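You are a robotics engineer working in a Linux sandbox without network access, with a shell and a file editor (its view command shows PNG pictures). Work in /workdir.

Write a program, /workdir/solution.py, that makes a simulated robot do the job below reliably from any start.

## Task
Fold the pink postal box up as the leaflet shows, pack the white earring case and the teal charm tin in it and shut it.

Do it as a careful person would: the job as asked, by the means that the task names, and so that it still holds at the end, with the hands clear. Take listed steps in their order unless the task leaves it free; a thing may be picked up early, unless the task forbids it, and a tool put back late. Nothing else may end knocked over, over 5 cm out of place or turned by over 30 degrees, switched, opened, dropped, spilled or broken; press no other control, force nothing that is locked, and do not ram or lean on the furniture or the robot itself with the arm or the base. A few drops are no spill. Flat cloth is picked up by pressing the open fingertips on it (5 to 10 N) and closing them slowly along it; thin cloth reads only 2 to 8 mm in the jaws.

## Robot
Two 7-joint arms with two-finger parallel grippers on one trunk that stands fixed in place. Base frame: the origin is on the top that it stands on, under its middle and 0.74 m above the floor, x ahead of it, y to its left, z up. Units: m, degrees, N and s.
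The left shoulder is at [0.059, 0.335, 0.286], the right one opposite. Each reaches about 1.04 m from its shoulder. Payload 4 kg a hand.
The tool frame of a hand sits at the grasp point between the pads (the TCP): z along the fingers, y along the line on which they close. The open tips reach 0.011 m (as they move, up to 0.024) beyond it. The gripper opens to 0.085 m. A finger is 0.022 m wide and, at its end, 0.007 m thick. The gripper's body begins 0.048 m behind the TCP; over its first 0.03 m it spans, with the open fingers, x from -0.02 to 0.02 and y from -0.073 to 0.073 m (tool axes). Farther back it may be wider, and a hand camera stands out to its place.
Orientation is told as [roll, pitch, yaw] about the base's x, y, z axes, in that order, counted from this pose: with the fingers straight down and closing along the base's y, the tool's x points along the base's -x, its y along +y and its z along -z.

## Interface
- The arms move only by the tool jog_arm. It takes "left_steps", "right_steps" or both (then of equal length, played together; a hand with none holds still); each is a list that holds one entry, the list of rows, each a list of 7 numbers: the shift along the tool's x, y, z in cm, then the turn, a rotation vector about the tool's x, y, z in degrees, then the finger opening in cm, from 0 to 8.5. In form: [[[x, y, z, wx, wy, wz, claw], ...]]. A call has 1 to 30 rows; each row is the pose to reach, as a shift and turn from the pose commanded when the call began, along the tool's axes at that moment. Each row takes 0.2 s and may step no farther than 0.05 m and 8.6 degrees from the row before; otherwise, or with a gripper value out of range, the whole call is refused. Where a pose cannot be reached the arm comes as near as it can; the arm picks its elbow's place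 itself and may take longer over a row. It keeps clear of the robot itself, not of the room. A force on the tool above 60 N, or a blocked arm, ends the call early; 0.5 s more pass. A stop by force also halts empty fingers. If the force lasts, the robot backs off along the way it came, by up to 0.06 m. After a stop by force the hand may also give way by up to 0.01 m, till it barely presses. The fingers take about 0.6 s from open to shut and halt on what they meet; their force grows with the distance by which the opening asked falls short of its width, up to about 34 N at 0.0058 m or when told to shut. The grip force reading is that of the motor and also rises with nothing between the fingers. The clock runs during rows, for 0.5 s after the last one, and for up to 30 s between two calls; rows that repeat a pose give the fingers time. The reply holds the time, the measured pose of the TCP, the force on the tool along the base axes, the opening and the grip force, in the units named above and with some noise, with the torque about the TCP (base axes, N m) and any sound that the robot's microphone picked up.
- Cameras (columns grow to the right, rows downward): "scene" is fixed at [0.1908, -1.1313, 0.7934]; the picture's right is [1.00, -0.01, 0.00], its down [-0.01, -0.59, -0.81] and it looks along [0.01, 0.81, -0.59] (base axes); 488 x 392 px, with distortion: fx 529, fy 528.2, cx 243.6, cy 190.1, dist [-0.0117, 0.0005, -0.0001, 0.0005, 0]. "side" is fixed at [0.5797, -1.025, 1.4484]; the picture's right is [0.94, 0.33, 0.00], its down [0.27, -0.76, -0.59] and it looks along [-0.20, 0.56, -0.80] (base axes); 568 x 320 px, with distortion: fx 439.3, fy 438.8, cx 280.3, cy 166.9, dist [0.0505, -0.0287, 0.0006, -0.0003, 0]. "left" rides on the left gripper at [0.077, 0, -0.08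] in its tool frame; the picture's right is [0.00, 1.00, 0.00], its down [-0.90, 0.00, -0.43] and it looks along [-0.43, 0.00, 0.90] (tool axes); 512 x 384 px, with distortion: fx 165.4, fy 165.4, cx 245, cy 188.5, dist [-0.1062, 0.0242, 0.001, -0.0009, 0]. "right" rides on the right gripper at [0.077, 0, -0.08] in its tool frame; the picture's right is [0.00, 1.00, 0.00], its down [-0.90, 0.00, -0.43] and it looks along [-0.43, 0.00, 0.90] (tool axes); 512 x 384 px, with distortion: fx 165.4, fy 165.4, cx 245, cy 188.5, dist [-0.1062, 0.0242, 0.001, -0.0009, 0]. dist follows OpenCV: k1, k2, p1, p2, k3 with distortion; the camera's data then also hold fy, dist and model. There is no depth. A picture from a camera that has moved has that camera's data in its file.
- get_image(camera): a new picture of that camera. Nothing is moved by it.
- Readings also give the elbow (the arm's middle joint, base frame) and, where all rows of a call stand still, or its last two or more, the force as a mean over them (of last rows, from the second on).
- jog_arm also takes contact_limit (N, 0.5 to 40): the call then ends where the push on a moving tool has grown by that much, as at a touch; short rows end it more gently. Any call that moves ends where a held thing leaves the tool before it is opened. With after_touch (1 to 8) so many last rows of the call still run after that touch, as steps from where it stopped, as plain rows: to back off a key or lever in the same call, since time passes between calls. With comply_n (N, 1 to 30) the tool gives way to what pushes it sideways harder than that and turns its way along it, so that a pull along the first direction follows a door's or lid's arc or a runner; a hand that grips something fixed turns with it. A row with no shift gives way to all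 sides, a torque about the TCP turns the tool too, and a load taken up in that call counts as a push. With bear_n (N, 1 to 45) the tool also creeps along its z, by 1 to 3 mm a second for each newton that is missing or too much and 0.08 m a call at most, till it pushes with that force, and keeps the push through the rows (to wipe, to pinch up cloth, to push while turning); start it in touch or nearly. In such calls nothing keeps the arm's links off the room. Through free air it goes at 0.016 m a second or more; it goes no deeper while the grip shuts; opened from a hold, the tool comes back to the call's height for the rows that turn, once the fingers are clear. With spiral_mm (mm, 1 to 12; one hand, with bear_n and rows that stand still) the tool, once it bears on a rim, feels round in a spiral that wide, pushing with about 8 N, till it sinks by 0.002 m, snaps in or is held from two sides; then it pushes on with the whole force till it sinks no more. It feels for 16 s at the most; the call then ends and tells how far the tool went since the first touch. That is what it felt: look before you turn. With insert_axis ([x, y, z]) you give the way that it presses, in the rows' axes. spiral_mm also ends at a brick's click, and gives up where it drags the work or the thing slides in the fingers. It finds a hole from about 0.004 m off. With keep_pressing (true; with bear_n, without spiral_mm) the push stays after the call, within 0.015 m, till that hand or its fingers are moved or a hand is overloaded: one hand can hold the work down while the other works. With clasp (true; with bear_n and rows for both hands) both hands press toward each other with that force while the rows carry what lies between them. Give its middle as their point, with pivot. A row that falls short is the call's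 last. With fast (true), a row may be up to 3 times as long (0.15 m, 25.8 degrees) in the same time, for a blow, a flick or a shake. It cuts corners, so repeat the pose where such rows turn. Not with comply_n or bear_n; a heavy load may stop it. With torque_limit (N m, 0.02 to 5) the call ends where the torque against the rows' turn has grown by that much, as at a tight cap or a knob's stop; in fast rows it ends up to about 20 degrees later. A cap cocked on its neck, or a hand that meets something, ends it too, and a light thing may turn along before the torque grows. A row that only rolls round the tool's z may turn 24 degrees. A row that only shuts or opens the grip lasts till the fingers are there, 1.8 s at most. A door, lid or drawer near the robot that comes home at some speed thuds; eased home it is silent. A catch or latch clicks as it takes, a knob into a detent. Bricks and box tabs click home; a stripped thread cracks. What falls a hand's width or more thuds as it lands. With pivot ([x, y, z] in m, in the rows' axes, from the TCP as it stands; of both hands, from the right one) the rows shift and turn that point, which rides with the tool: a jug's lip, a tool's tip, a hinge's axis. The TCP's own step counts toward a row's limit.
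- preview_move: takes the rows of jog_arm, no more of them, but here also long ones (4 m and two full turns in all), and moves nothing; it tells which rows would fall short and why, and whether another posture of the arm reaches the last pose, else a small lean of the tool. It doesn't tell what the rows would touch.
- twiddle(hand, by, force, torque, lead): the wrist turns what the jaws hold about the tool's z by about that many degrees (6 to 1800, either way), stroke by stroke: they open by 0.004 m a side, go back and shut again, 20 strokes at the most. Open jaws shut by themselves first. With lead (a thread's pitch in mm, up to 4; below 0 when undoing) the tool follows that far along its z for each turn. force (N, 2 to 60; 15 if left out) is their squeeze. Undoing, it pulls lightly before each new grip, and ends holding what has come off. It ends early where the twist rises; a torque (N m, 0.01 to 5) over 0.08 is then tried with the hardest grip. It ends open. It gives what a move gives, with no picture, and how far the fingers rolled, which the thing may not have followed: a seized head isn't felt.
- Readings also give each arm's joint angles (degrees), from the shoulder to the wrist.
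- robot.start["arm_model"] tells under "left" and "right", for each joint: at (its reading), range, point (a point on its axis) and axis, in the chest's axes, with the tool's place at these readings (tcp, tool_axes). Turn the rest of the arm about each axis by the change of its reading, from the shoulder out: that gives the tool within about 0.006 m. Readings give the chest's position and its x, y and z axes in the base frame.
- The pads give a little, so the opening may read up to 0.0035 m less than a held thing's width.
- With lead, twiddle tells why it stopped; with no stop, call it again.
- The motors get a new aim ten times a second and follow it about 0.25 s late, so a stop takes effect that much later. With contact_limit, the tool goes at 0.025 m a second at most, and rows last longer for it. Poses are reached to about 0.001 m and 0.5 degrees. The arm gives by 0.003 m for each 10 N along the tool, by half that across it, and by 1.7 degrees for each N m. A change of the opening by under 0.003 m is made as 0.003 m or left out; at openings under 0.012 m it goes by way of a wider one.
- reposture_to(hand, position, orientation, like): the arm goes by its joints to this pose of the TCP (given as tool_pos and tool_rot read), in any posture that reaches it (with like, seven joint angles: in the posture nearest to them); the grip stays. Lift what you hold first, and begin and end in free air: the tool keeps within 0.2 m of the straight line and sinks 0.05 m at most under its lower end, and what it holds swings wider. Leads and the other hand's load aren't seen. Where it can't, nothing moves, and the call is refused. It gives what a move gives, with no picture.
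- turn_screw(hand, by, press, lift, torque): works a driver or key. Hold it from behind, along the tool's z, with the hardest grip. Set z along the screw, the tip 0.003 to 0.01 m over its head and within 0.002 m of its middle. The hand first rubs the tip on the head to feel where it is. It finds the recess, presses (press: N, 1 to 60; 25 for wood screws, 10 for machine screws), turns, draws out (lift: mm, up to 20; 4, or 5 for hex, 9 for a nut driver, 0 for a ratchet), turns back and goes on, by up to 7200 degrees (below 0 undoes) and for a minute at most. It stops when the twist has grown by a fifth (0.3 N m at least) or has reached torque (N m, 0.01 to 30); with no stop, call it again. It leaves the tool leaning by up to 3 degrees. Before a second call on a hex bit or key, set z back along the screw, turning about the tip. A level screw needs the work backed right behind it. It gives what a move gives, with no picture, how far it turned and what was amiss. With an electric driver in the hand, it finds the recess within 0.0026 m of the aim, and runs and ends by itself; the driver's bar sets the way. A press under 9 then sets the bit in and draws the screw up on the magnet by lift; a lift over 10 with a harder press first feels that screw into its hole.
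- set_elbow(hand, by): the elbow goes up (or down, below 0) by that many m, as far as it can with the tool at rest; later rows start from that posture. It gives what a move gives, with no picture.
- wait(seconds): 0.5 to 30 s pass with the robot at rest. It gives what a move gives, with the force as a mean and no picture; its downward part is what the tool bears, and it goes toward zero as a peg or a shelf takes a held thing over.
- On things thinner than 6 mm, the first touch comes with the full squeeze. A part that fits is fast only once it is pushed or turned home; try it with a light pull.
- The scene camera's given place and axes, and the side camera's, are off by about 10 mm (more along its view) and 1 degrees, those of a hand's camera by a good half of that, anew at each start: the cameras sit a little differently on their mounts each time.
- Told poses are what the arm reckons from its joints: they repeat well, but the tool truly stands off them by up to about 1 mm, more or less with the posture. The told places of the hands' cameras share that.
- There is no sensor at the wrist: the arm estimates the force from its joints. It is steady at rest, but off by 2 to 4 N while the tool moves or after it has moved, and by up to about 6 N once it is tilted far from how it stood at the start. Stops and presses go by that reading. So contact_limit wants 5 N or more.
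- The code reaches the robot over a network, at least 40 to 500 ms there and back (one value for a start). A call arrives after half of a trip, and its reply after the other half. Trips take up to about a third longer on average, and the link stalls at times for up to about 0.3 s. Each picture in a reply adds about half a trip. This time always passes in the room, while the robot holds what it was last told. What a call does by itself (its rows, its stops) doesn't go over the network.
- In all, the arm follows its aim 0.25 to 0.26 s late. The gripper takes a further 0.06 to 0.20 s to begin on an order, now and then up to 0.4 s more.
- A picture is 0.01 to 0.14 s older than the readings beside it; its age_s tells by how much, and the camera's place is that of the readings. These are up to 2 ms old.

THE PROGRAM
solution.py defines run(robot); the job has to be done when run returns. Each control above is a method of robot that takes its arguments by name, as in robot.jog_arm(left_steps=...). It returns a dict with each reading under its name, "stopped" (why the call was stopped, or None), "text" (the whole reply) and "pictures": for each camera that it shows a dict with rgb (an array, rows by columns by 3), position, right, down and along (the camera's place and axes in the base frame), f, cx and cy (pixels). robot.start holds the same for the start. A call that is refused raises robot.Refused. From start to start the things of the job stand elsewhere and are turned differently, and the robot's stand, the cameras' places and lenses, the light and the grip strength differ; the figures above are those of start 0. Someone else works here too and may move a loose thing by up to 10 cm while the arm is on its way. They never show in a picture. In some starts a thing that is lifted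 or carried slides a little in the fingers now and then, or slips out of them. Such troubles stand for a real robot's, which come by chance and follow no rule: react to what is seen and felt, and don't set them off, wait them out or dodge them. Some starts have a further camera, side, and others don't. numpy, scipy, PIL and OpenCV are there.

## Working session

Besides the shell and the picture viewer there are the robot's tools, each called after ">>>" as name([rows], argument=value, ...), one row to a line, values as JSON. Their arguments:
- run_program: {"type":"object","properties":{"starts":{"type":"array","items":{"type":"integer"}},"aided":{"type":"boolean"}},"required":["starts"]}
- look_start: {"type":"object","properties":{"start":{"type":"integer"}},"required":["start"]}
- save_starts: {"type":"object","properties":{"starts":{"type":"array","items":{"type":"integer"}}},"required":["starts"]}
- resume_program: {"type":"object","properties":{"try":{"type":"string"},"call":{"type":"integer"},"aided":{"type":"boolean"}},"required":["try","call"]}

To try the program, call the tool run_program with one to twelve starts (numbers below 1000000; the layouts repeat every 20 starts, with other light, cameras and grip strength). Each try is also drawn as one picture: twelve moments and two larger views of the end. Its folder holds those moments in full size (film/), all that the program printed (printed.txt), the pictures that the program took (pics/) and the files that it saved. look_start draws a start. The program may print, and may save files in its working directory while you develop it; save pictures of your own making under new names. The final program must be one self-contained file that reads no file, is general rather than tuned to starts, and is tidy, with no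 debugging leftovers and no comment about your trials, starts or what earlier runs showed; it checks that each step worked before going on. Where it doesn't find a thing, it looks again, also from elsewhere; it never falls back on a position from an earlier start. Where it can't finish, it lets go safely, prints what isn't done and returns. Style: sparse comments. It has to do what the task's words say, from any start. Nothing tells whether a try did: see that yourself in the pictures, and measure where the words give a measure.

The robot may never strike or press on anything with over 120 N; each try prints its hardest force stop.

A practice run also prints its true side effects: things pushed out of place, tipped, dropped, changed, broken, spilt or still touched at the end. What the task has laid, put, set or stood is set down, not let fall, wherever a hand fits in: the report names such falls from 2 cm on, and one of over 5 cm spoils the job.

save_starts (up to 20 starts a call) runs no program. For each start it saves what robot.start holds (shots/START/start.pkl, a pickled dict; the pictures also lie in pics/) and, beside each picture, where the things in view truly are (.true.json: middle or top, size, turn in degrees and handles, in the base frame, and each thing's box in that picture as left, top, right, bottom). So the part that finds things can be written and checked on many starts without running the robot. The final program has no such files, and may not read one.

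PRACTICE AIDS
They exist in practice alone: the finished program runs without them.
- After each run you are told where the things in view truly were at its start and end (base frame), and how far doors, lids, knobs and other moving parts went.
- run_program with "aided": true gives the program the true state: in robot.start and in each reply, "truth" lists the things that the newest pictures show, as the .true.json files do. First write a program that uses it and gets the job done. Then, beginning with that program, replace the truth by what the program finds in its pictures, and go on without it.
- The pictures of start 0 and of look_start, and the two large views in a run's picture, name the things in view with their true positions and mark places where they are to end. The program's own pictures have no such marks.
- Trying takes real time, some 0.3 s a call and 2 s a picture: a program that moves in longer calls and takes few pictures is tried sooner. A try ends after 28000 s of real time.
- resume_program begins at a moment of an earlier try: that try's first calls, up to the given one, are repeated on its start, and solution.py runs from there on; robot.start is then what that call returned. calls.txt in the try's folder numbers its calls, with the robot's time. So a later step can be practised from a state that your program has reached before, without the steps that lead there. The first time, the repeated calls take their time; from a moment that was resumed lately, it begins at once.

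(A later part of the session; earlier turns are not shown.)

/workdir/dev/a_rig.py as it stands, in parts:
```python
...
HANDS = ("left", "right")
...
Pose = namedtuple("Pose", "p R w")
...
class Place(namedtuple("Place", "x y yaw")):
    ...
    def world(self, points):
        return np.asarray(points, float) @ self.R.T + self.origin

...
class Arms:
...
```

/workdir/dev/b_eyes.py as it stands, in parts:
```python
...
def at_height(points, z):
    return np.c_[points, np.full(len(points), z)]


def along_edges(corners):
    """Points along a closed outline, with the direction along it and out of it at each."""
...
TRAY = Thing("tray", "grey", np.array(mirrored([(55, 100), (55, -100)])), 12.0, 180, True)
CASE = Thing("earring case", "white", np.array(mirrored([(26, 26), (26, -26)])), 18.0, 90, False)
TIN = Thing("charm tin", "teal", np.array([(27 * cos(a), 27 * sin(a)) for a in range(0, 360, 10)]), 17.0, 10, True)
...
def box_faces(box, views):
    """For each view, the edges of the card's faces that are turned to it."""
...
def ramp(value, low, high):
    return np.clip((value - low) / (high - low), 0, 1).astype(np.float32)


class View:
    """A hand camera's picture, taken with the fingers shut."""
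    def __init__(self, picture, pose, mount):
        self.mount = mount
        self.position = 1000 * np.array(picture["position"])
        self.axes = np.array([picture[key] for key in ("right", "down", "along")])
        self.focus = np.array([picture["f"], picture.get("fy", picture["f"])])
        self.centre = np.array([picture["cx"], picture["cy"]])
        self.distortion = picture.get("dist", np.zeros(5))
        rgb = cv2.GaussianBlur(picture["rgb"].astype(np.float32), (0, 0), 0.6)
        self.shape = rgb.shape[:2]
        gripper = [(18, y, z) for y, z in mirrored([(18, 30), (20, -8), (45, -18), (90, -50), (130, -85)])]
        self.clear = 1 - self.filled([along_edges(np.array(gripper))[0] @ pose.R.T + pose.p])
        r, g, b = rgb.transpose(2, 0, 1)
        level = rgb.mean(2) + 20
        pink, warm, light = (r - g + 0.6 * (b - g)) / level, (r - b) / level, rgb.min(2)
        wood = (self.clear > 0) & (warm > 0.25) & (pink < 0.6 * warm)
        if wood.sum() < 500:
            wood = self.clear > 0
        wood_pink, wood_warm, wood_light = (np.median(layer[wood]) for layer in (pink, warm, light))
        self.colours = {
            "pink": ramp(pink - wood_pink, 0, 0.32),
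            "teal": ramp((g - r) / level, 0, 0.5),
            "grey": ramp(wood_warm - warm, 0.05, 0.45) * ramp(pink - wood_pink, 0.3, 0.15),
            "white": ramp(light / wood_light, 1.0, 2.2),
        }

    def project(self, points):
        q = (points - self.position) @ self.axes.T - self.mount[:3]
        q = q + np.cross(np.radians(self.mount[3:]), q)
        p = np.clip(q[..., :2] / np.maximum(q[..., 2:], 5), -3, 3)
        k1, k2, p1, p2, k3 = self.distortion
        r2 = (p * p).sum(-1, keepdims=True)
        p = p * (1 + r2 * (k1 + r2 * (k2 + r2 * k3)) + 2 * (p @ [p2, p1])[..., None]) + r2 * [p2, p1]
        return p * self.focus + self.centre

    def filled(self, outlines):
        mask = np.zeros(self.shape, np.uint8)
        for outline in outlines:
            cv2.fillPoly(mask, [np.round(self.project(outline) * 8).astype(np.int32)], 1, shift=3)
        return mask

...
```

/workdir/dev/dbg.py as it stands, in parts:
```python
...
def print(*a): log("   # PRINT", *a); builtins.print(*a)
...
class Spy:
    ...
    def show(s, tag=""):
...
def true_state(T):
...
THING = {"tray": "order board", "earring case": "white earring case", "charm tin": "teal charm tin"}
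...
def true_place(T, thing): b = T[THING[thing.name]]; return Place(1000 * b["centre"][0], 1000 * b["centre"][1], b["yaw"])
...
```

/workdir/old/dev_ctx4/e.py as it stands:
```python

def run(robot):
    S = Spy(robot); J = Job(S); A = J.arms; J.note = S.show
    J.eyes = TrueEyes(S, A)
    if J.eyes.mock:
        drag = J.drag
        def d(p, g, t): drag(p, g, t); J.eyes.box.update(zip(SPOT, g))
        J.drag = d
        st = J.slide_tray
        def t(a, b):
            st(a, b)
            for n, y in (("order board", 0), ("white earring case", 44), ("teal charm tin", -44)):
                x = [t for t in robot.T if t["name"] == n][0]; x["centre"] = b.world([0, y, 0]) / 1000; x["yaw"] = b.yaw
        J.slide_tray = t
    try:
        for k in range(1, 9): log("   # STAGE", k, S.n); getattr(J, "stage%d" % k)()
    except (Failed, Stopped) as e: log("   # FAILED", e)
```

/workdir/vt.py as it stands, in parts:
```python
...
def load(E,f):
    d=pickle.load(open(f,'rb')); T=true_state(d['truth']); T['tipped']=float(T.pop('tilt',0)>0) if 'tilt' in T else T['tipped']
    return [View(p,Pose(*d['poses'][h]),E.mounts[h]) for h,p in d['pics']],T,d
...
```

```bash
cd /workdir && cat dev/dbg.py dev/e.py
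```

```text
import builtins, time, sys, pickle
_LOG = open("log.txt", "w")
np.set_printoptions(precision=1, suppress=True, linewidth=200)
def log(*a): builtins.print(*a, file=_LOG, flush=True)
def print(*a): log("   # PRINT", *a); builtins.print(*a)
def caller():
    f = sys._getframe(2); first = None
    while f:
        if isinstance(f.f_locals.get("self"), Job): return "%s+%d" % (f.f_code.co_name, f.f_lineno - f.f_code.co_firstlineno)
        f = f.f_back
    return ""
class Spy:
    def __init__(s, robot):
        s.r = robot; s.start = robot.start; s.Refused = robot.Refused; s.truth = {}; s.n = 0; s.t = 0; s.s = None; s.pics = []
        s.mock = type(robot).__name__ == "Mock"
        if "left_tool_pos" not in s.start: s.start = robot.wait(seconds=0.5)
        s.take(s.start)
    def take(s, rep):
        if "left_tool_pos" in rep: s.s = rep; s.t = rep["t"]
        t = rep.get("truth")
        if t:
            for x in (t["things"] if isinstance(t, dict) else t): s.truth[x["name"].replace("pink postal box ", "")] = dict(x, t=s.t)
    def __getattr__(s, name):
        f = getattr(s.r, name)
        def g(**kw):
            t0 = s.t; rep = f(**kw); s.n += 1; s.take(rep); who = caller()
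            if name != "get_image":
                extra = [l for l in rep["text"].split("\n") if l and not l.startswith(("t:", "left_", "right_", "chest", "stops so far", "hardest press", "left joints allow", "right joints allow"))]
                if name != "set_elbow" and (extra or rep["stopped"]): log("   #%d" % s.n, who, str(extra)[:200])
                if not who.startswith(("overhead", "approach")) and name != "set_elbow": s.show(who)
            else: s.pics.append((kw["camera"], rep["pictures"][kw["camera"]]))
            return rep
        return g
    last = {}
    def changed(s, n, v):
        if np.abs(s.last.get(n, 0) - v).max() < 1.5: return False
        s.last[n] = v; return True
    def show(s, tag=""):
        T = s.truth; out = ["#%d" % s.n, tag]
        for n in ("pink postal box", *THING.values()):
            if n in T:
                b = T[n]; v = np.r_[np.round(np.array(b["centre"]) * 1000), b["yaw"], b.get("tilt") or 0]
                if s.changed(n, v): out.append(n.split()[-1] + "(%d,%d,%d,%d,%d)" % tuple(v))
        out += ["%s=%.0f" % ("".join(w[0] for w in n.split()), x["now"]) for n, x in sorted(T.items()) if "now" in x and s.changed(n, x["now"])]
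        out += ["F%.0f,%.0f,%.0f" % tuple(s.s[h + "_force"]) + (" w%.1f" % (1000 * s.s[h + "_gripper_width"])) * int(s.s[h + "_gripper_width"] > .002) for h in HANDS]
        for h in HANDS:
            q = np.array(s.s[h + "_joint angles"])
            if q[1] < 4 or q[5] < 8 or abs(q[[2, 4]]).max() > 80 or abs(q[6]) > 150: out.append("Q" + h[0] + ",".join("%.0f" % v for v in q))
        log(*out)

NAMES = {"front": "front wall", "top": "wall top", "inner": "inner wall", "back": "back wall", "lid": "lid", "flap": "lid flap"}
for k, n in ((1, "right"), (-1, "left")):
    NAMES.update({("side", k): n + " side", ("wing", k): n + " lid wing", ("ear", k, 1): n + " back ear", ("ear", k, -1): n + " front ear"})
def true_state(T):
    b = T["pink postal box"]; st = {k: T.get(n, {}).get("now", 0.0) for k, n in NAMES.items()}
    tilt = b.get("tilt") or 0; tilt = tilt if tilt > 5 else 0
    if tilt: tilt = st["back"]
    c = 1000 * np.array(b["centre"]); yaw = b["yaw"]
    if not tilt and "back wall" in T and "front wall" in T:
        P = [(PARTS[k].outline[[0, -1]].mean(0), 1000 * np.array(T[NAMES[k]]["pivot"])) for k in PARTS if k != "floor" and k[0] not in ("ear", "wing") and NAMES[k] in T and T[NAMES[k]]["t"] == b["t"] and (PARTS[k].parent == "floor" or abs(st[PARTS[k].parent]) + abs(st.get(PARTS[PARTS[k].parent].parent, 0)) < 3)] + [(np.zeros(3), c)]
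        a, w = (np.array([p[i][0] + 1j * p[i][1] for p in P]) for i in (0, 1)); r = ((w - w.mean()) * (a - a.mean()).conj()).sum(); r /= abs(r)
        o = w.mean() - r * a.mean(); c = np.array([o.real, o.imag, 0]); yaw = np.degrees(np.angle(r))
    c = c - rot(Z, yaw) @ Y * 66.5 * (1 - cos(tilt))
    return dict(st, x=c[0], y=c[1], yaw=yaw, tipped=int(tilt > 0))
THING = {"tray": "order board", "earring case": "white earring case", "charm tin": "teal charm tin"}
def short(k): return k if isinstance(k, str) else k[0][0] + "".join("+" if i > 0 else "-" for i in k[1:])
def true_place(T, thing): b = T[THING[thing.name]]; return Place(1000 * b["centre"][0], 1000 * b["centre"][1], b["yaw"])
#END
_fit = fit
def fit(*a, **k):
    fit.last = _fit(*a, **k); return fit.last
_Eyes = Eyes
class Eyes(_Eyes):
    def take(s, hands=HANDS):
        S = s.arms.robot
        if S.mock: return []
        S.pics = []; V = super().take(hands)
        pickle.dump(dict(pics=S.pics, poses={h: tuple(s.arms.pose(h)) for h in HANDS}, truth=S.truth, box=s.box, mounts=s.mounts, locked=s.locked, things={k: tuple(v) for k, v in s.things.items()}), open("look%03d.pkl" % S.n, "wb"))
        return V
    def search(s):
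        S = s.arms.robot
        if not S.mock: log("   search"); super().search()
        elif not s.things: s.box.update(true_state(S.truth))
    def follow(s, changed=(), guesses=({},), calibrate=False):
        S = s.arms.robot
        if S.mock:
            for c in changed: s.box[c] = {"back": 40, "lid": 92}.get(c, 85)
            if "back" in changed: s.box["tipped"] = 1
            if "lid" in guesses[0]: s.box.update(guesses[0])
            if s.box["y"] < -50: s.box["tipped"] = 0
            if len(guesses) > 2 and "front" in changed: s.locked.update(LATCHED); s.box.update(LATCHED)
            return True
        ok = super().follow(changed, guesses, calibrate); B = s.box; out = ["#%d LOOK t=%.0f" % (S.n, S.t), "" if ok else "LOST", "a%.2f" % fit.last, "(%.0f,%.0f,%.0f)" % place_of(B)]
        if "pink postal box" in S.truth:
            T = true_state(S.truth)
            out += ["err %.1f,%.1f,%.1f" % (B["x"] - T["x"], B["y"] - T["y"], wrap(B["yaw"] - T["yaw"]))] + ["%s:%.0f/%.0f" % (short(k), B[k], T[k]) for k in NAMES if abs(B[k] - T[k]) > 6 or k in changed]
        else: out += ["%s:%.0f" % (short(k), B[k]) for k in changed]
        log(*out, *(s.mounts.values() if calibrate else ())); return ok
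    def find(s, thing):
        S = s.arms.robot
        if S.mock: s.things[thing.name] = true_place(S.truth, thing); return True
        ok = super().find(thing); out = ["#%d FIND" % S.n, thing.name, "a%.2f" % fit.last, "(%.0f,%.0f,%.0f)" % s.things[thing.name] if ok else "none"]
        if ok and THING[thing.name] in S.truth:
            d = np.subtract(s.things[thing.name], true_place(S.truth, thing)); out.append("err %.1f,%.1f,%.1f" % (d[0], d[1], wrap(d[2], thing.period) * (thing is not TIN)))
        log(*out); return ok
_Job = Job
class Job(_Job):
    def put(s, n, p, yaw):
        x = [t for t in s.arms.robot.r.T if t["name"] == n][0]; x["centre"] = p / 1000; x["yaw"] = yaw
    def slide_tray(s, b):
        super().slide_tray(b)
        if s.arms.robot.mock:
            for n, y in zip(THING.values(), (0, 44, -44)): s.put(n, b.world([0, y, 0]), b.yaw)
    def put_in(s, thing):
        super().put_in(thing)
        if s.arms.robot.mock: s.put(THING[thing.name], s.box.world([SLOTS[thing.name], 0, 0]), s.box.yaw)
_run = run
def run(robot): _run(Spy(robot))
def resumed(robot, mounts, box_home, tray_home):
    S = Spy(robot); J = Job(S); E = J.eyes
    for h, m in zip(HANDS, mounts): E.mounts[h][:] = m
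    S.get_image(camera="scene"); S.get_image(camera="left"); S.get_image(camera="right")
    E.box.update(true_state(S.truth)); E.things = {t.name: true_place(S.truth, t) for t in (TRAY, CASE, TIN) if THING[t.name] in S.truth}
    E.things.setdefault("tray", TRAY_ASIDE)
    if E.box["top"] > 70: E.box.update(LATCHED); E.locked.update(LATCHED)
    J.box_home, J.tray_home = Place(*box_home), Place(*tray_home)
    return S, J

def run(robot):
    S = Spy(robot); A = Arms(S); h = "left"; S.show = lambda *a: None; rec = []
    def q(tag):
        s = A.state; rec.append((tag, s["left_joint angles"]))
        log(tag, "t%.1f" % s["t"], np.round(s["left_joint angles"]), np.round(1000 * np.array(s["left_elbow"])), np.round(A.posture(h, A.pose(h))[1]), np.round(tip_of(A.pose(h))))
    q("start")
    A.rise(HANDS, 76); q("rise")
    A.call("set_elbow", hand=h, by=0.3); q("set")
    A.rise(["right"], 180); A.fly({"right": BASE.hand([375, -305, HIGH], 0)})
    for z in (100, 125, 150, 170):
        A.rise([h], z); q("rise")
        if A.state["left_elbow"][1] > .385: A.call("set_elbow", hand=h, by=0.3); q("set")
    A.call("set_elbow", hand=h, by=0.3); q("set")
    A.fly({h: BASE.hand([330, 60, HIGH], 0)}, 10); q("fly")
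    for c in (-30, -60, -90, -60, -30, 0, 45, 90, 45, 0):
        A.move({h: BASE.hand([330, 60, HIGH], c)}, turn=16, fast=True); q("roll %d" % c)
    for c in (-45, -90, 0):
        A.move({h: BASE.hand([330, 60, HIGH], c)}, turn=5); q("slow %d" % c)
    A.move({h: [A.aim[h]] * 25}); q("still")
    for d in (25, 50, 0):
        j = np.array(A.state["left_joint angles"]); j[0] += d - j[2]; j[2] = d
        A.call("reposture_to", hand=h, position=list(A.state[h + "_tool_pos"]), orientation=list(A.state[h + "_tool_rot"]), like=j.tolist()); A.sync(h); q("repost")
        A.move({h: [A.aim[h]] * 15}); q("still")
    pickle.dump(rec, open("rec.pkl", "wb"))
```

```bash
cd /workdir && cat vt.py vs.sh lk.py; ls data/*/ | head -80 | tr '\n' ' '; nproc; grep -n "" runs/048_start13/log.txt | grep -E "#2(2[0-9]|3[0-9]|4[0-9]|5[0-9]) " | cut -c1-200 | head -30
```

```text
"""offline vision test: python3 vt.py data/DIR"""
import sys,glob,pickle,time
exec(open('dev/a_rig.py').read()+open('dev/b_eyes.py').read())
np.set_printoptions(precision=1,suppress=True,linewidth=200)
src=open('dev/dbg.py').read(); exec(src[src.index('NAMES = {'):src.index('#END')])
def load(E,f):
    d=pickle.load(open(f,'rb')); T=true_state(d['truth']); T['tipped']=float(T.pop('tilt',0)>0) if 'tilt' in T else T['tipped']
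    return [View(p,Pose(*d['poses'][h]),E.mounts[h]) for h,p in d['pics']],T,d
def draw(E,d,faces,name,sc=2):
    out=[]
    for (h,p),v,F in zip(d['pics'],E.views[-2:],faces[-2:]):
        im=cv2.resize(p['rgb'],None,fx=sc,fy=sc,interpolation=cv2.INTER_CUBIC)
        for f in F:
            for u in v.project(f[0]): cv2.circle(im,tuple(np.round((u+.5)*sc-.5).astype(int).tolist()),0,(0,0,255),1)
        out.append(im)
    cv2.imwrite(name,np.hstack(out)[...,::-1])
def short(k): return k if isinstance(k,str) else k[0][0]+''.join('+' if i>0 else '-' for i in k[1:])
def things(E,d):
    o=''
    for th in (TRAY,CASE,TIN):
        r=E.find(th); t=d['truth'][THING[th.name]]; c=np.array(t['centre'])*1000
        o+=' | '+('none' if r is None else '%.1f,%.1f,%.0f,z%.0f'%(r[0].x-c[0],r[0].y-c[1],wrap(r[0].yaw-t['yaw'],th.period)*(th is not TIN),r[1]))+' a%.2f'%E.agreement
    return o
if __name__=='__main__':
    E=Eyes(None); F=sorted(glob.glob(sys.argv[1]+'/*.pkl')); i=0
    yawed=lambda f: abs(pickle.load(open(f,'rb'))['poses']['left'][1][1,0])>.5
    while i<len(F):
        t0=time.time(); V,T,d=load(E,F[i]); cal=i+2<len(F) and yawed(F[i+1]); n=F[i][-7:-4]
        E.views=V
        if cal:
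            if i==0: E.search()
            E.views=V+load(E,F[i+1])[0]+load(E,F[i+2])[0]; i+=2
        i+=1
        if T['inner']>80 and not E.locked:
            L={'front':90,'top':82,'inner':98,**{('side',k):89 for k in (1,-1)},**{('ear',k,-1):90 for k in (1,-1)}}; E.box.update(L); E.locked=set(L)
        ch=[k for k in NAMES if k not in E.locked and abs(T[k]-E.box[k])>10]
        if T['tipped']!=E.box['tipped'] or 'back' in ch: E.box['back']=42 if T['back']<70 else 90; ch=list({*ch,'back'})
        if T['lid']>80: E.box.update({'lid':92,'back':90,'flap':88,('wing',1):88,('wing',-1):88}); ch=['lid']
        if i>3 and np.hypot(T['x']-E.box['x'],T['y']-E.box['y'])>10: E.box.update(x=T['x']+4,y=T['y']-4,yaw=T['yaw']+2)
        ok=E.follow(ch,cal); B=E.box
        print(n,'' if ok else 'LOST','a%.2f'%E.agreement,'%.1f,%.1f,%.1f'%(B['x']-T['x'],B['y']-T['y'],wrap(B['yaw']-T['yaw'])),' '.join('%s%.0f/%.0f'%(short(k)+':',B[k],T[k]) for k in NAMES if k not in E.locked and (abs(B[k]-T[k])>2.5 or k in ch)),things(E,d) if len(sys.argv)>2 and (cal or T['flap']>30 or i==4) else '','%.0fs'%(time.time()-t0))
        if cal: print('   ',E.mounts['left'],E.mounts['right'])
        else: draw(E,d,box_faces(B,E.views),'v/f%s.png'%n)
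for d in "$@"; do python3 vt.py $d > /tmp/vs.txt; python3 - <<'P'
import re,numpy as np
L=[l for l in open('/tmp/vs.txt')]
R=[(l[:3],*map(float,re.search(r'a([\d.]+) (\S+),(\S+),(\S+)',l).groups())) for l in L if l[0]!=' ']
A=np.array([r[1:] for r in R]); k=[i for i,l in enumerate(L) if l[0]==' '][-1]-2
print('agree %.2f min %.2f'%(A[:,0].mean(),A[:,0].min()),'rms',np.sqrt((A[k:,1:]**2).mean(0)).round(2),'max',abs(A[k:,1:]).max(0),'mean',A[k:,1:].mean(0).round(1),[r[0] for r in R[k:] if max(abs(r[2]),abs(r[3]))>1.6],'LOST'*sum('LOST' in l for l in L))
P
done
"""python3 lk.py scale files... -> v/m.png (pictures of look pickles)"""
import sys,pickle,numpy as np,cv2
sc=float(sys.argv[1]); R=[]
for f in sys.argv[2:]:
    P=[p['rgb'] for h,p in pickle.load(open(f,'rb'))['pics']]
    R.append(np.hstack([cv2.resize(p,(int(512*sc),int(384*sc)),interpolation=cv2.INTER_CUBIC) for p in (P*2)[:2]]))
cv2.imwrite('v/m.png',np.vstack(R)[...,::-1])
data/045_5/: look007.pkl look013.pkl look023.pkl look032.pkl look042.pkl look053.pkl look063.pkl look073.pkl look078.pkl look085.pkl look095.pkl look109.pkl look124.pkl look136.pkl look148.pkl look166.pkl look181.pkl look202.pkl look212.pkl look224.pkl look236.pkl look250.pkl look265.pkl look279.pkl look294.pkl look305.pkl look311.pkl look325.pkl look330.pkl look343.pkl  data/045_6/: look008.pkl look014.pkl look022.pkl look031.pkl look041.pkl look051.pkl look061.pkl look066.pkl look072.pkl look082.pkl look096.pkl look111.pkl look123.pkl look136.pkl look153.pkl look174.pkl look185.pkl look197.pkl look209.pkl look223.pkl look238.pkl look252.pkl look267.pkl look278.pkl look283.pkl look295.pkl look300.pkl look313.pkl  data/047_5/: look008.pkl look029.pkl look034.pkl look044.pkl look054.pkl look060.pkl look069.pkl look078.pkl look087.pkl look099.pkl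  data/048_13/: look016.pkl look022.pkl look030.pkl look038.pkl look044.pkl 2
60:#223 LOOK t=450  a0.85 (277,-3,87) err 1.0,0.8,-0.1 e+-:89/83 e--:87/82
61:#231 begin+4 F0,0,-0 F2,-1,1 w60.0 Ql33,34,-24,138,-65,-4,106
62:#232 begin+5 F-0,3,28 F0,-2,4 w60.3 Ql29,38,-31,138,-64,-10,106
63:#233 fold_up+10 F-1,3,28 F-0,-0,1 w60.0 Ql29,38,-31,138,-64,-10,106
64:#234 fold_up+11 F-1,3,28 F2,-0,0 w40.5 Ql29,38,-31,138,-64,-10,106
65:#235 fold_up+12 F-1,2,27 F3,-2,-1 w30.3 Ql29,38,-31,138,-64,-10,106
66:#236 fold_up+13 F-1,2,28 F3,-2,-1 w30.3 Ql29,38,-31,138,-64,-10,106
67:#237 fold_up+14 F-1,2,28 F2,-2,0 w40.5 Ql29,38,-31,138,-64,-10,106
68:#238 fold_up+16 F-1,2,28 F1,-0,-1 w40.5 Ql29,38,-31,138,-64,-10,106
69:#239 fold_up+17 F1,-0,-1 F2,-1,-1 w40.5
70:#249 LOOK t=508  a0.83 (277,-3,87) err 0.7,0.5,-0.1 front:0/1
71:#258 begin+4 F0,-1,1 F2,-0,2 w60.0 Ql62,32,14,139,-94,18,136
72:#259 begin+5 F-2,2,28 F1,-2,5 w60.0 Ql63,34,16,139,-101,19,143
```

>>> save_starts(starts=[100,101,102,103,104,105,106,107,108,109,110,111,112,113,114,115,116,117,118,119])

```text
shots/100: start.pkl, pics/000_scene.true.json, pics/000_right.true.json, pics/000_left.true.json, pics/000_side.true.json
shots/101: start.pkl, pics/000_scene.true.json, pics/000_right.true.json, pics/000_left.true.json, pics/000_side.true.json
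shots/102: start.pkl, pics/000_scene.true.json, pics/000_right.true.json, pics/000_left.true.json, pics/000_side.true.json
shots/103: start.pkl, pics/000_scene.true.json, pics/000_right.true.json, pics/000_left.true.json, pics/000_side.true.json
shots/104: start.pkl, pics/000_scene.true.json, pics/000_right.true.json, pics/000_left.true.json, pics/000_side.true.json
shots/105: start.pkl, pics/000_scene.true.json, pics/000_right.true.json, pics/000_left.true.json, pics/000_side.true.json
shots/106: start.pkl, pics/000_scene.true.json, pics/000_right.true.json, pics/000_left.true.json, pics/000_side.true.json
shots/107: start.pkl, pics/000_scene.true.json, pics/000_right.true.json, pics/000_left.true.json, pics/000_side.true.json
shots/108: start.pkl, pics/000_scene.true.json, pics/000_right.true.json, pics/000_left.true.json, pics/000_side.true.json
shots/109: start.pkl, pics/000_scene.true.json, pics/000_right.true.json, pics/000_left.true.json, pics/000_side.true.json
shots/110: start.pkl, pics/000_scene.true.json, pics/000_right.true.json, pics/000_left.true.json, pics/000_side.true.json
shots/111: start.pkl, pics/000_scene.true.json, pics/000_right.true.json, pics/000_left.true.json, pics/000_side.true.json
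shots/112: start.pkl, pics/000_scene.true.json, pics/000_right.true.json, pics/000_left.true.json, pics/000_side.true.json
shots/113: start.pkl, pics/000_scene.true.json, pics/000_right.true.json, pics/000_left.true.json, pics/000_side.true.json
shots/114: start.pkl, pics/000_scene.true.json, pics/000_right.true.json, pics/000_left.true.json, pics/000_side.true.json
shots/115: start.pkl, pics/000_scene.true.json, pics/000_right.true.json, pics/000_left.true.json, pics/000_side.true.json
shots/116: start.pkl, pics/000_scene.true.json, pics/000_right.true.json, pics/000_left.true.json, pics/000_side.true.json
shots/117: start.pkl, pics/000_scene.true.json, pics/000_right.true.json, pics/000_left.true.json, pics/000_side.true.json
shots/118: start.pkl, pics/000_scene.true.json, pics/000_right.true.json, pics/000_left.true.json, pics/000_side.true.json
shots/119: start.pkl, pics/000_scene.true.json, pics/000_right.true.json, pics/000_left.true.json, pics/000_side.true.json
```

>>> save_starts(starts=[120,121,122,123,124,125,126,127,128,129,130,131,132,133,134,135,136,137,138,139])

```text
shots/120: start.pkl, pics/000_scene.true.json, pics/000_right.true.json, pics/000_left.true.json, pics/000_side.true.json
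shots/121: start.pkl, pics/000_scene.true.json, pics/000_right.true.json, pics/000_left.true.json, pics/000_side.true.json
shots/122: start.pkl, pics/000_scene.true.json, pics/000_right.true.json, pics/000_left.true.json, pics/000_side.true.json
shots/123: start.pkl, pics/000_scene.true.json, pics/000_right.true.json, pics/000_left.true.json, pics/000_side.true.json
shots/124: start.pkl, pics/000_scene.true.json, pics/000_right.true.json, pics/000_left.true.json, pics/000_side.true.json
shots/125: start.pkl, pics/000_scene.true.json, pics/000_right.true.json, pics/000_left.true.json, pics/000_side.true.json
shots/126: start.pkl, pics/000_scene.true.json, pics/000_right.true.json, pics/000_left.true.json, pics/000_side.true.json
shots/127: start.pkl, pics/000_scene.true.json, pics/000_right.true.json, pics/000_left.true.json, pics/000_side.true.json
shots/128: start.pkl, pics/000_scene.true.json, pics/000_right.true.json, pics/000_left.true.json, pics/000_side.true.json
shots/129: start.pkl, pics/000_scene.true.json, pics/000_right.true.json, pics/000_left.true.json, pics/000_side.true.json
shots/130: start.pkl, pics/000_scene.true.json, pics/000_right.true.json, pics/000_left.true.json, pics/000_side.true.json
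shots/131: start.pkl, pics/000_scene.true.json, pics/000_right.true.json, pics/000_left.true.json, pics/000_side.true.json
shots/132: start.pkl, pics/000_scene.true.json, pics/000_right.true.json, pics/000_left.true.json, pics/000_side.true.json
shots/133: start.pkl, pics/000_scene.true.json, pics/000_right.true.json, pics/000_left.true.json, pics/000_side.true.json
shots/134: start.pkl, pics/000_scene.true.json, pics/000_right.true.json, pics/000_left.true.json, pics/000_side.true.json
shots/135: start.pkl, pics/000_scene.true.json, pics/000_right.true.json, pics/000_left.true.json, pics/000_side.true.json
shots/136: start.pkl, pics/000_scene.true.json, pics/000_right.true.json, pics/000_left.true.json, pics/000_side.true.json
shots/137: start.pkl, pics/000_scene.true.json, pics/000_right.true.json, pics/000_left.true.json, pics/000_side.true.json
shots/138: start.pkl, pics/000_scene.true.json, pics/000_right.true.json, pics/000_left.true.json, pics/000_side.true.json
shots/139: start.pkl, pics/000_scene.true.json, pics/000_right.true.json, pics/000_left.true.json, pics/000_side.true.json
```

```bash
cd /workdir && cat > /tmp/m.py <<'E'
import pickle,numpy as np,cv2
S=list(range(20))+list(range(100,140)); ims=[]
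for s in S:
    d=pickle.load(open(f'shots/{s}/start.pkl','rb'))
    h='right'
    im=cv2.resize(d['pictures'][h]['rgb'],(192,144),interpolation=cv2.INTER_AREA).copy(); cv2.putText(im,str(s),(2,14),0,.5,(0,0,255),1); ims.append(im)
cv2.imwrite('v/m.png',np.vstack([np.hstack(ims[i:i+10]) for i in range(0,60,10)])[...,::-1])
E
python3 /tmp/m.py; python3 -c "
import json;d=json.load(open('shots/100/pics/000_right.true.json'));print(type(d), [ (t['name']) for t in (d['things'] if isinstance(d,dict) else d)])"
```

```text
<class 'dict'> ['pink postal box', 'white earring case', 'pink postal box inside', 'teal charm tin', 'pink postal box right front ear', 'pink postal box front wall', 'pink postal box wall top', 'pink postal box inner wall', 'pink postal box right side', 'order board', 'pink postal box right back ear', 'pink postal box left front ear', 'pink postal box back wall', 'pink postal box left side', 'pink postal box left back ear', 'pink postal box right lid wing']
```

View /workdir/v/m.png

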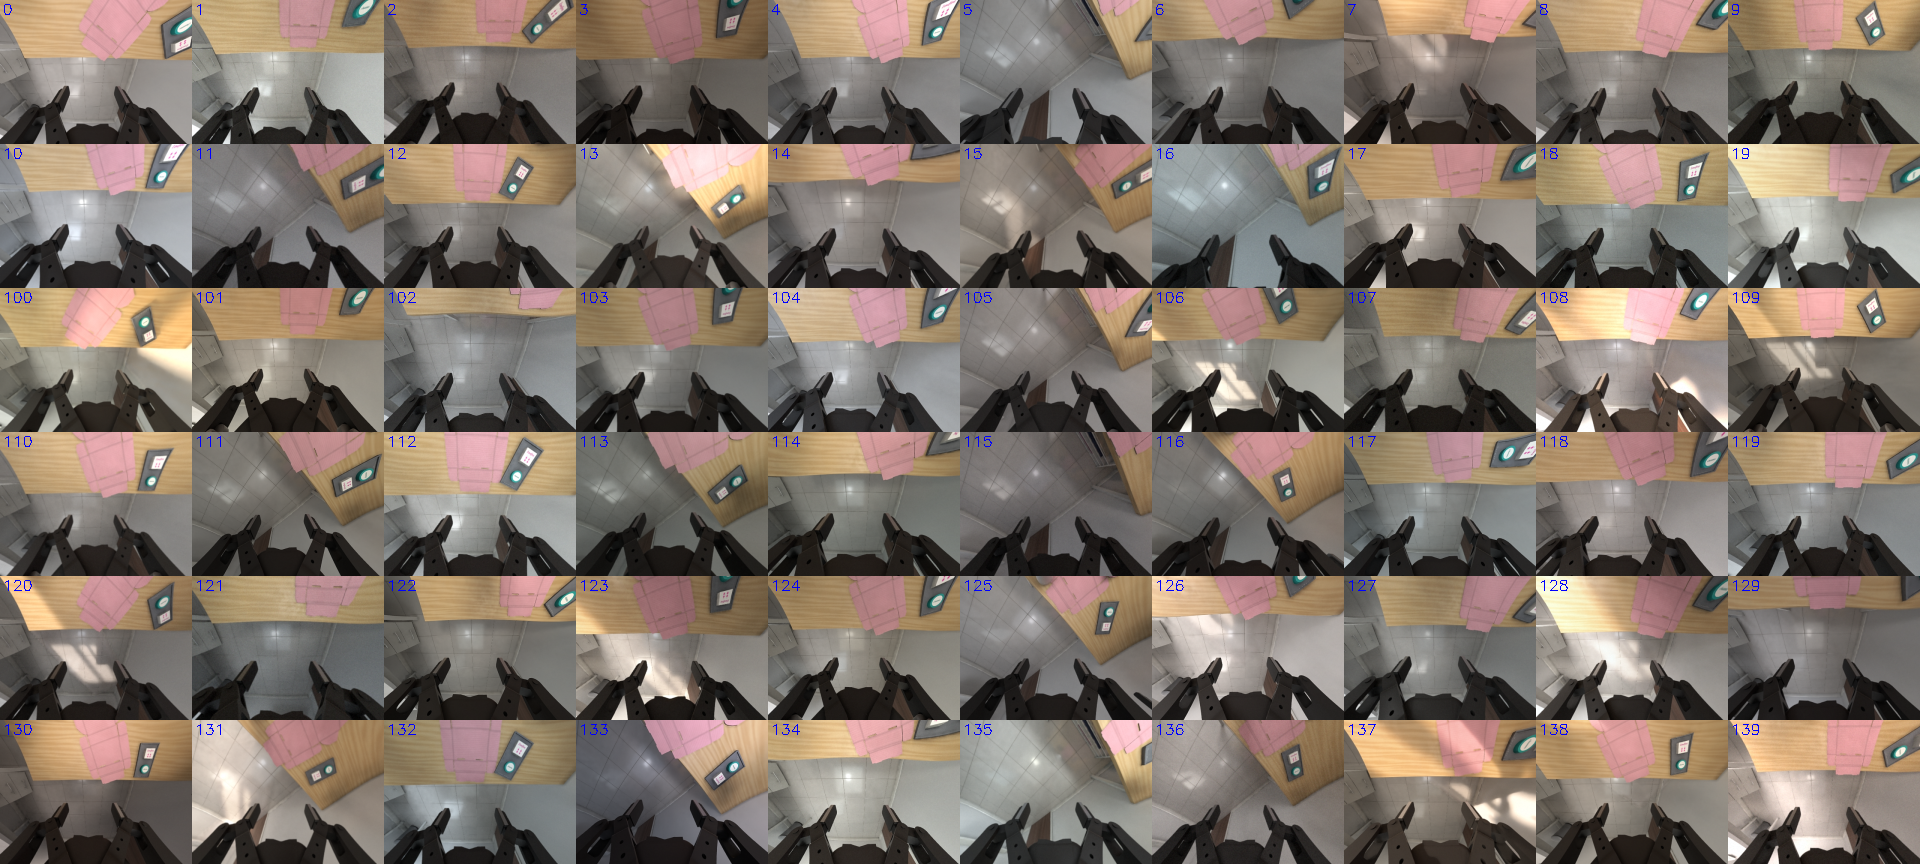

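```bash
cd /workdir && cat > cs.py <<'E'
"""colour samples with truth masks -> /tmp/cs.pkl"""
import sys,glob,pickle,json
exec(open('dev/a_rig.py').read()+open('dev/b_eyes.py').read())
src=open('dev/dbg.py').read(); exec(src[src.index('NAMES = {'):src.index('#END')])
def truth_of(s):
    T={}
    for f in glob.glob(f'shots/{s}/pics/*.true.json'):
        for x in json.load(open(f))['things']: T[x['name'].replace('pink postal box ','')]=dict(x,t=0)
    return T
def items():
    for s in list(range(20))+list(range(100,140)):
        d=pickle.load(open(f'shots/{s}/start.pkl','rb')); T=truth_of(s)
        class R: start=d
        A=Arms(R)
        for h in HANDS: yield f'{s}{h[0]}',d['pictures'][h],A.pose(h),np.zeros(6),T
    for D in sorted(glob.glob('data/*')):
        for f in sorted(glob.glob(D+'/*.pkl'))[::3]:
            d=pickle.load(open(f,'rb'))
            if 'pink postal box' not in d['truth']: continue
            for h,p in d['pics']: yield D[5:]+'/'+f[-7:-4]+h[0],p,Pose(*d['poses'][h]),d.get('mounts',{h:np.zeros(6)})[h],d['truth']
if __name__=='__main__':
  out=[]
  for name,p,pose,mount,T in items():
    v=View(p,pose,mount); box=true_state(T)
    m=v.filled([f[0] for f in box_faces(box,[v])[0]])
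    M={'pink':m}
    for th in (TRAY,CASE,TIN):
        if THING[th.name] in T:
            pl=true_place(T,th); z=th.height+(0 if th is TRAY else 1000*T[THING[th.name]]['centre'][2]-th.height/2)
            M[th.colour]=v.filled([pl.world(along_edges(at_height(th.outline,z))[0])])
    out.append((name,p,tuple(pose),mount,M))
  pickle.dump(out,open('/tmp/cs.pkl','wb')); print(len(out))
E
python3 cs.py && cat > /tmp/p.py <<'E'
import pickle,numpy as np,cv2
D=pickle.load(open('/tmp/cs.pkl','rb')); im=np.full((700,1400,3),255,np.uint8); K=lambda n:np.ones((n,n),np.uint8); rs=np.random.RandomState(0)
for name,p,pose,mount,M in D:
    rgb=cv2.GaussianBlur(p['rgb'].astype(np.float32),(0,0),.6); r,g,b=rgb.transpose(2,0,1); L=rgb.mean(2)+20
    pk=cv2.erode(M['pink'],K(15))>0; other=cv2.dilate(M['pink'],K(17))==0; pk[230:]=0
    for m,c,n in ((other,(0,0,0),300),(pk,(255,0,255),60)):
        i=np.flatnonzero(m)
        if len(i)<50: continue
        i=rs.choice(i,n); a=((r-g)/L).flat[i]; bb=((b-g)/L).flat[i]; l=L.flat[i]
        for x,y,z in zip(a,bb,l):
            cv2.circle(im,(int(200+x*800),int(200-y*800)),0,c,-1)
            cv2.circle(im,(int(900+x*800),int(690-z*2.4)),0,c,-1)
for k in range(-2,7):
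    for x0 in (200,900): cv2.line(im,(x0+80*k,0),(x0+80*k,700),(0,200,0) if k else (255,0,0),1)
    cv2.line(im,(0,200+80*k),(700,200+80*k),(0,200,0) if k else (255,0,0),1)
cv2.imwrite('v/m.png',im)
E
python3 /tmp/p.py
```

```text
194
```

View /workdir/v/m.png

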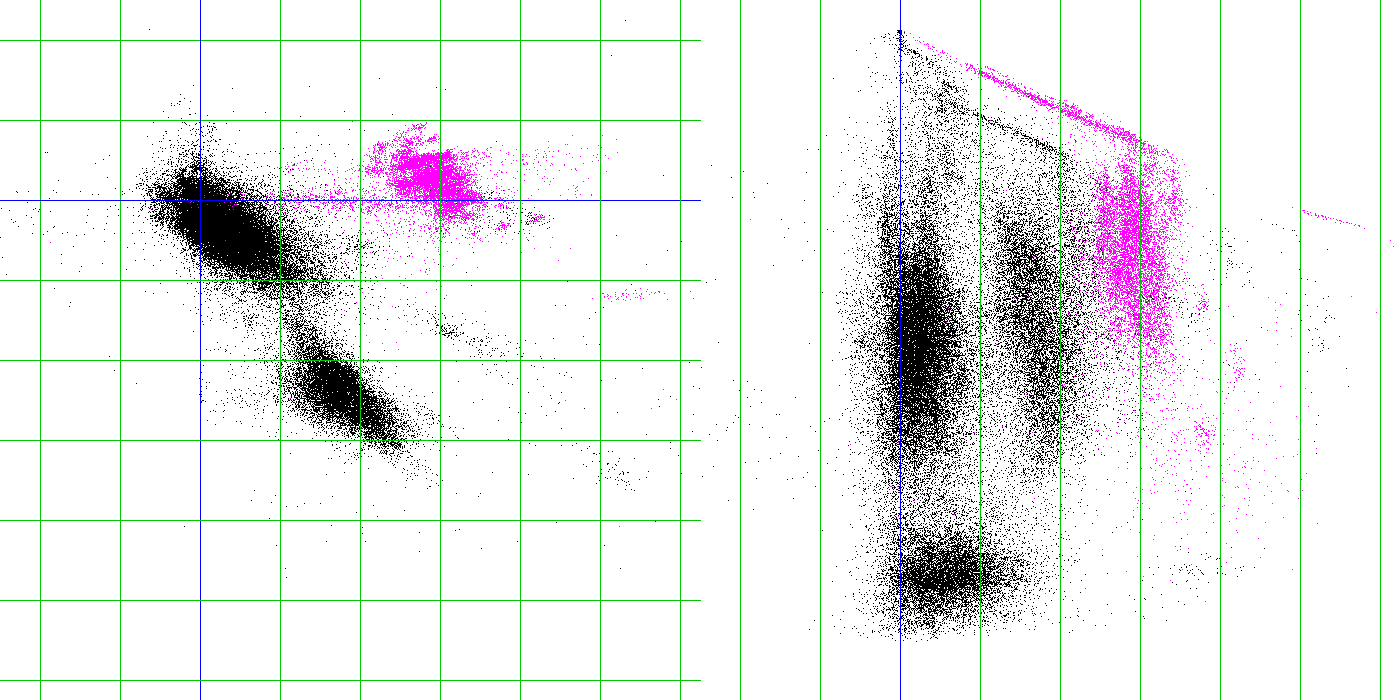

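```bash
cd /workdir && python3 - <<'E'
s=open('dev/b_eyes.py').read()
a=s.index('        level = rgb.mean(2) + 20'); b=s.index('    def project(self')
s=s[:a]+'''        level, light = rgb.mean(2) + 20, rgb.min(2)
        # Redness is taken against the room left in the red channel, which sunlight can fill.
        red, blue, warm = (r - g) / np.minimum(0.37 * g + 4, 260 - g), (b - g) / level, (r - b) / level
        wood = (self.clear > 0) & (blue < min(-0.15, np.percentile(blue, 99)))
        wood_blue, wood_light = (np.median(layer[wood if wood.any() else ...]) for layer in (blue, light))
        self.colours = {
            "pink": np.minimum(ramp(blue - wood_blue, 0, 0.25), ramp(red + 2.4 * blue, 0.05, 1.05)),
            "teal": ramp((g - r) / level, 0, 0.5),
            "grey": ramp(warm, 0.36, -0.02) * ramp(red, 0.9, 0.5),
            "white": ramp(light, wood_light, min(2.2 * wood_light, 256)),
        }

'''+s[b:]
s=s.replace("blue < min(-0.15, np.percentile(blue, 99))","blue < -0.15")
open('dev/b_eyes.py','w').write(s)
E
cat > ce.py <<'E'
import pickle,sys
exec(open('dev/a_rig.py').read()+open('dev/b_eyes.py').read())
D=pickle.load(open('/tmp/cs.pkl','rb')); K=lambda n:np.ones((n,n),np.uint8); R={c:[] for c in ('pink','grey','white','teal')}; show=[]
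for name,p,pose,mount,M in D:
    v=View(p,Pose(*pose),mount)
    if name in sys.argv[1:]: show.append(np.hstack([p['rgb']]+[np.dstack([255*v.colours[c]]*3).astype(np.uint8) for c in ('pink','grey','white')])[:260])
    for c in M:
        if c=='pink': ins=cv2.erode(M[c],K(13))*v.clear>0; ins[230:]=0
        else: ins=M[c]*v.clear>0
        out=(cv2.dilate(M[c],K(41))-cv2.dilate(M[c],K(17)))*v.clear>0
        if ins.sum()>150 and out.sum()>50: R[c].append((name,np.percentile(v.colours[c][ins],25 if c=='pink' else 75),np.percentile(v.colours[c][out],75)))
for c,r in R.items():
    print(c,'in %.2f'%np.median([x[1] for x in r]),' '.join('%s:%.2f'%x[:2] for x in sorted(r,key=lambda x:x[1])[:7]))
    print('   out %.2f'%np.median([x[2] for x in r]),' '.join('%s:%.2f'%(x[0],x[2]) for x in sorted(r,key=lambda x:-x[2])[:7]))
if show: cv2.imwrite('v/m.png',cv2.resize(np.vstack(show),None,fx=.75,fy=.75,interpolation=cv2.INTER_AREA)[...,::-1])
E
python3 ce.py 13r 108r 135r 137r 048_13/016l 16r
```

```text
pink in 0.91 18l:0.26 048_13/038r:0.66 048_13/076l:0.67 113l:0.71 18r:0.75 114l:0.76 13l:0.76
   out 0.00 133l:0.14 123l:0.14 7r:0.11 108r:0.10 133r:0.09 048_13/249r:0.07 4l:0.07
grey in 1.00 18l:0.00 121r:0.00 123l:0.61 1l:0.63 101l:0.77 048_13/403l:0.77 7r:0.77
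   out 0.00 045_6/313r:0.82 048_13/038r:0.81 045_6/174r:0.81 045_6/209r:0.81 045_6/283r:0.81 045_6/061r:0.81 045_6/123r:0.81
white in 0.95 1l:0.00 139r:0.00 048_19/084r:0.45 133r:0.49 120r:0.53 118r:0.62 133l:0.64
   out 0.01 045_5/325l:0.61 047_5/008l:0.52 045_5/325r:0.44 13l:0.39 045_5/007l:0.34 122l:0.29 135l:0.27
teal in 0.65 6l:0.16 124r:0.19 048_13/038l:0.20 18l:0.21 5l:0.21 118r:0.22 111r:0.23
   out 0.00 104l:0.12 16r:0.12 132r:0.12 113l:0.09 048_13/016r:0.09 114l:0.09 117r:0.08
```

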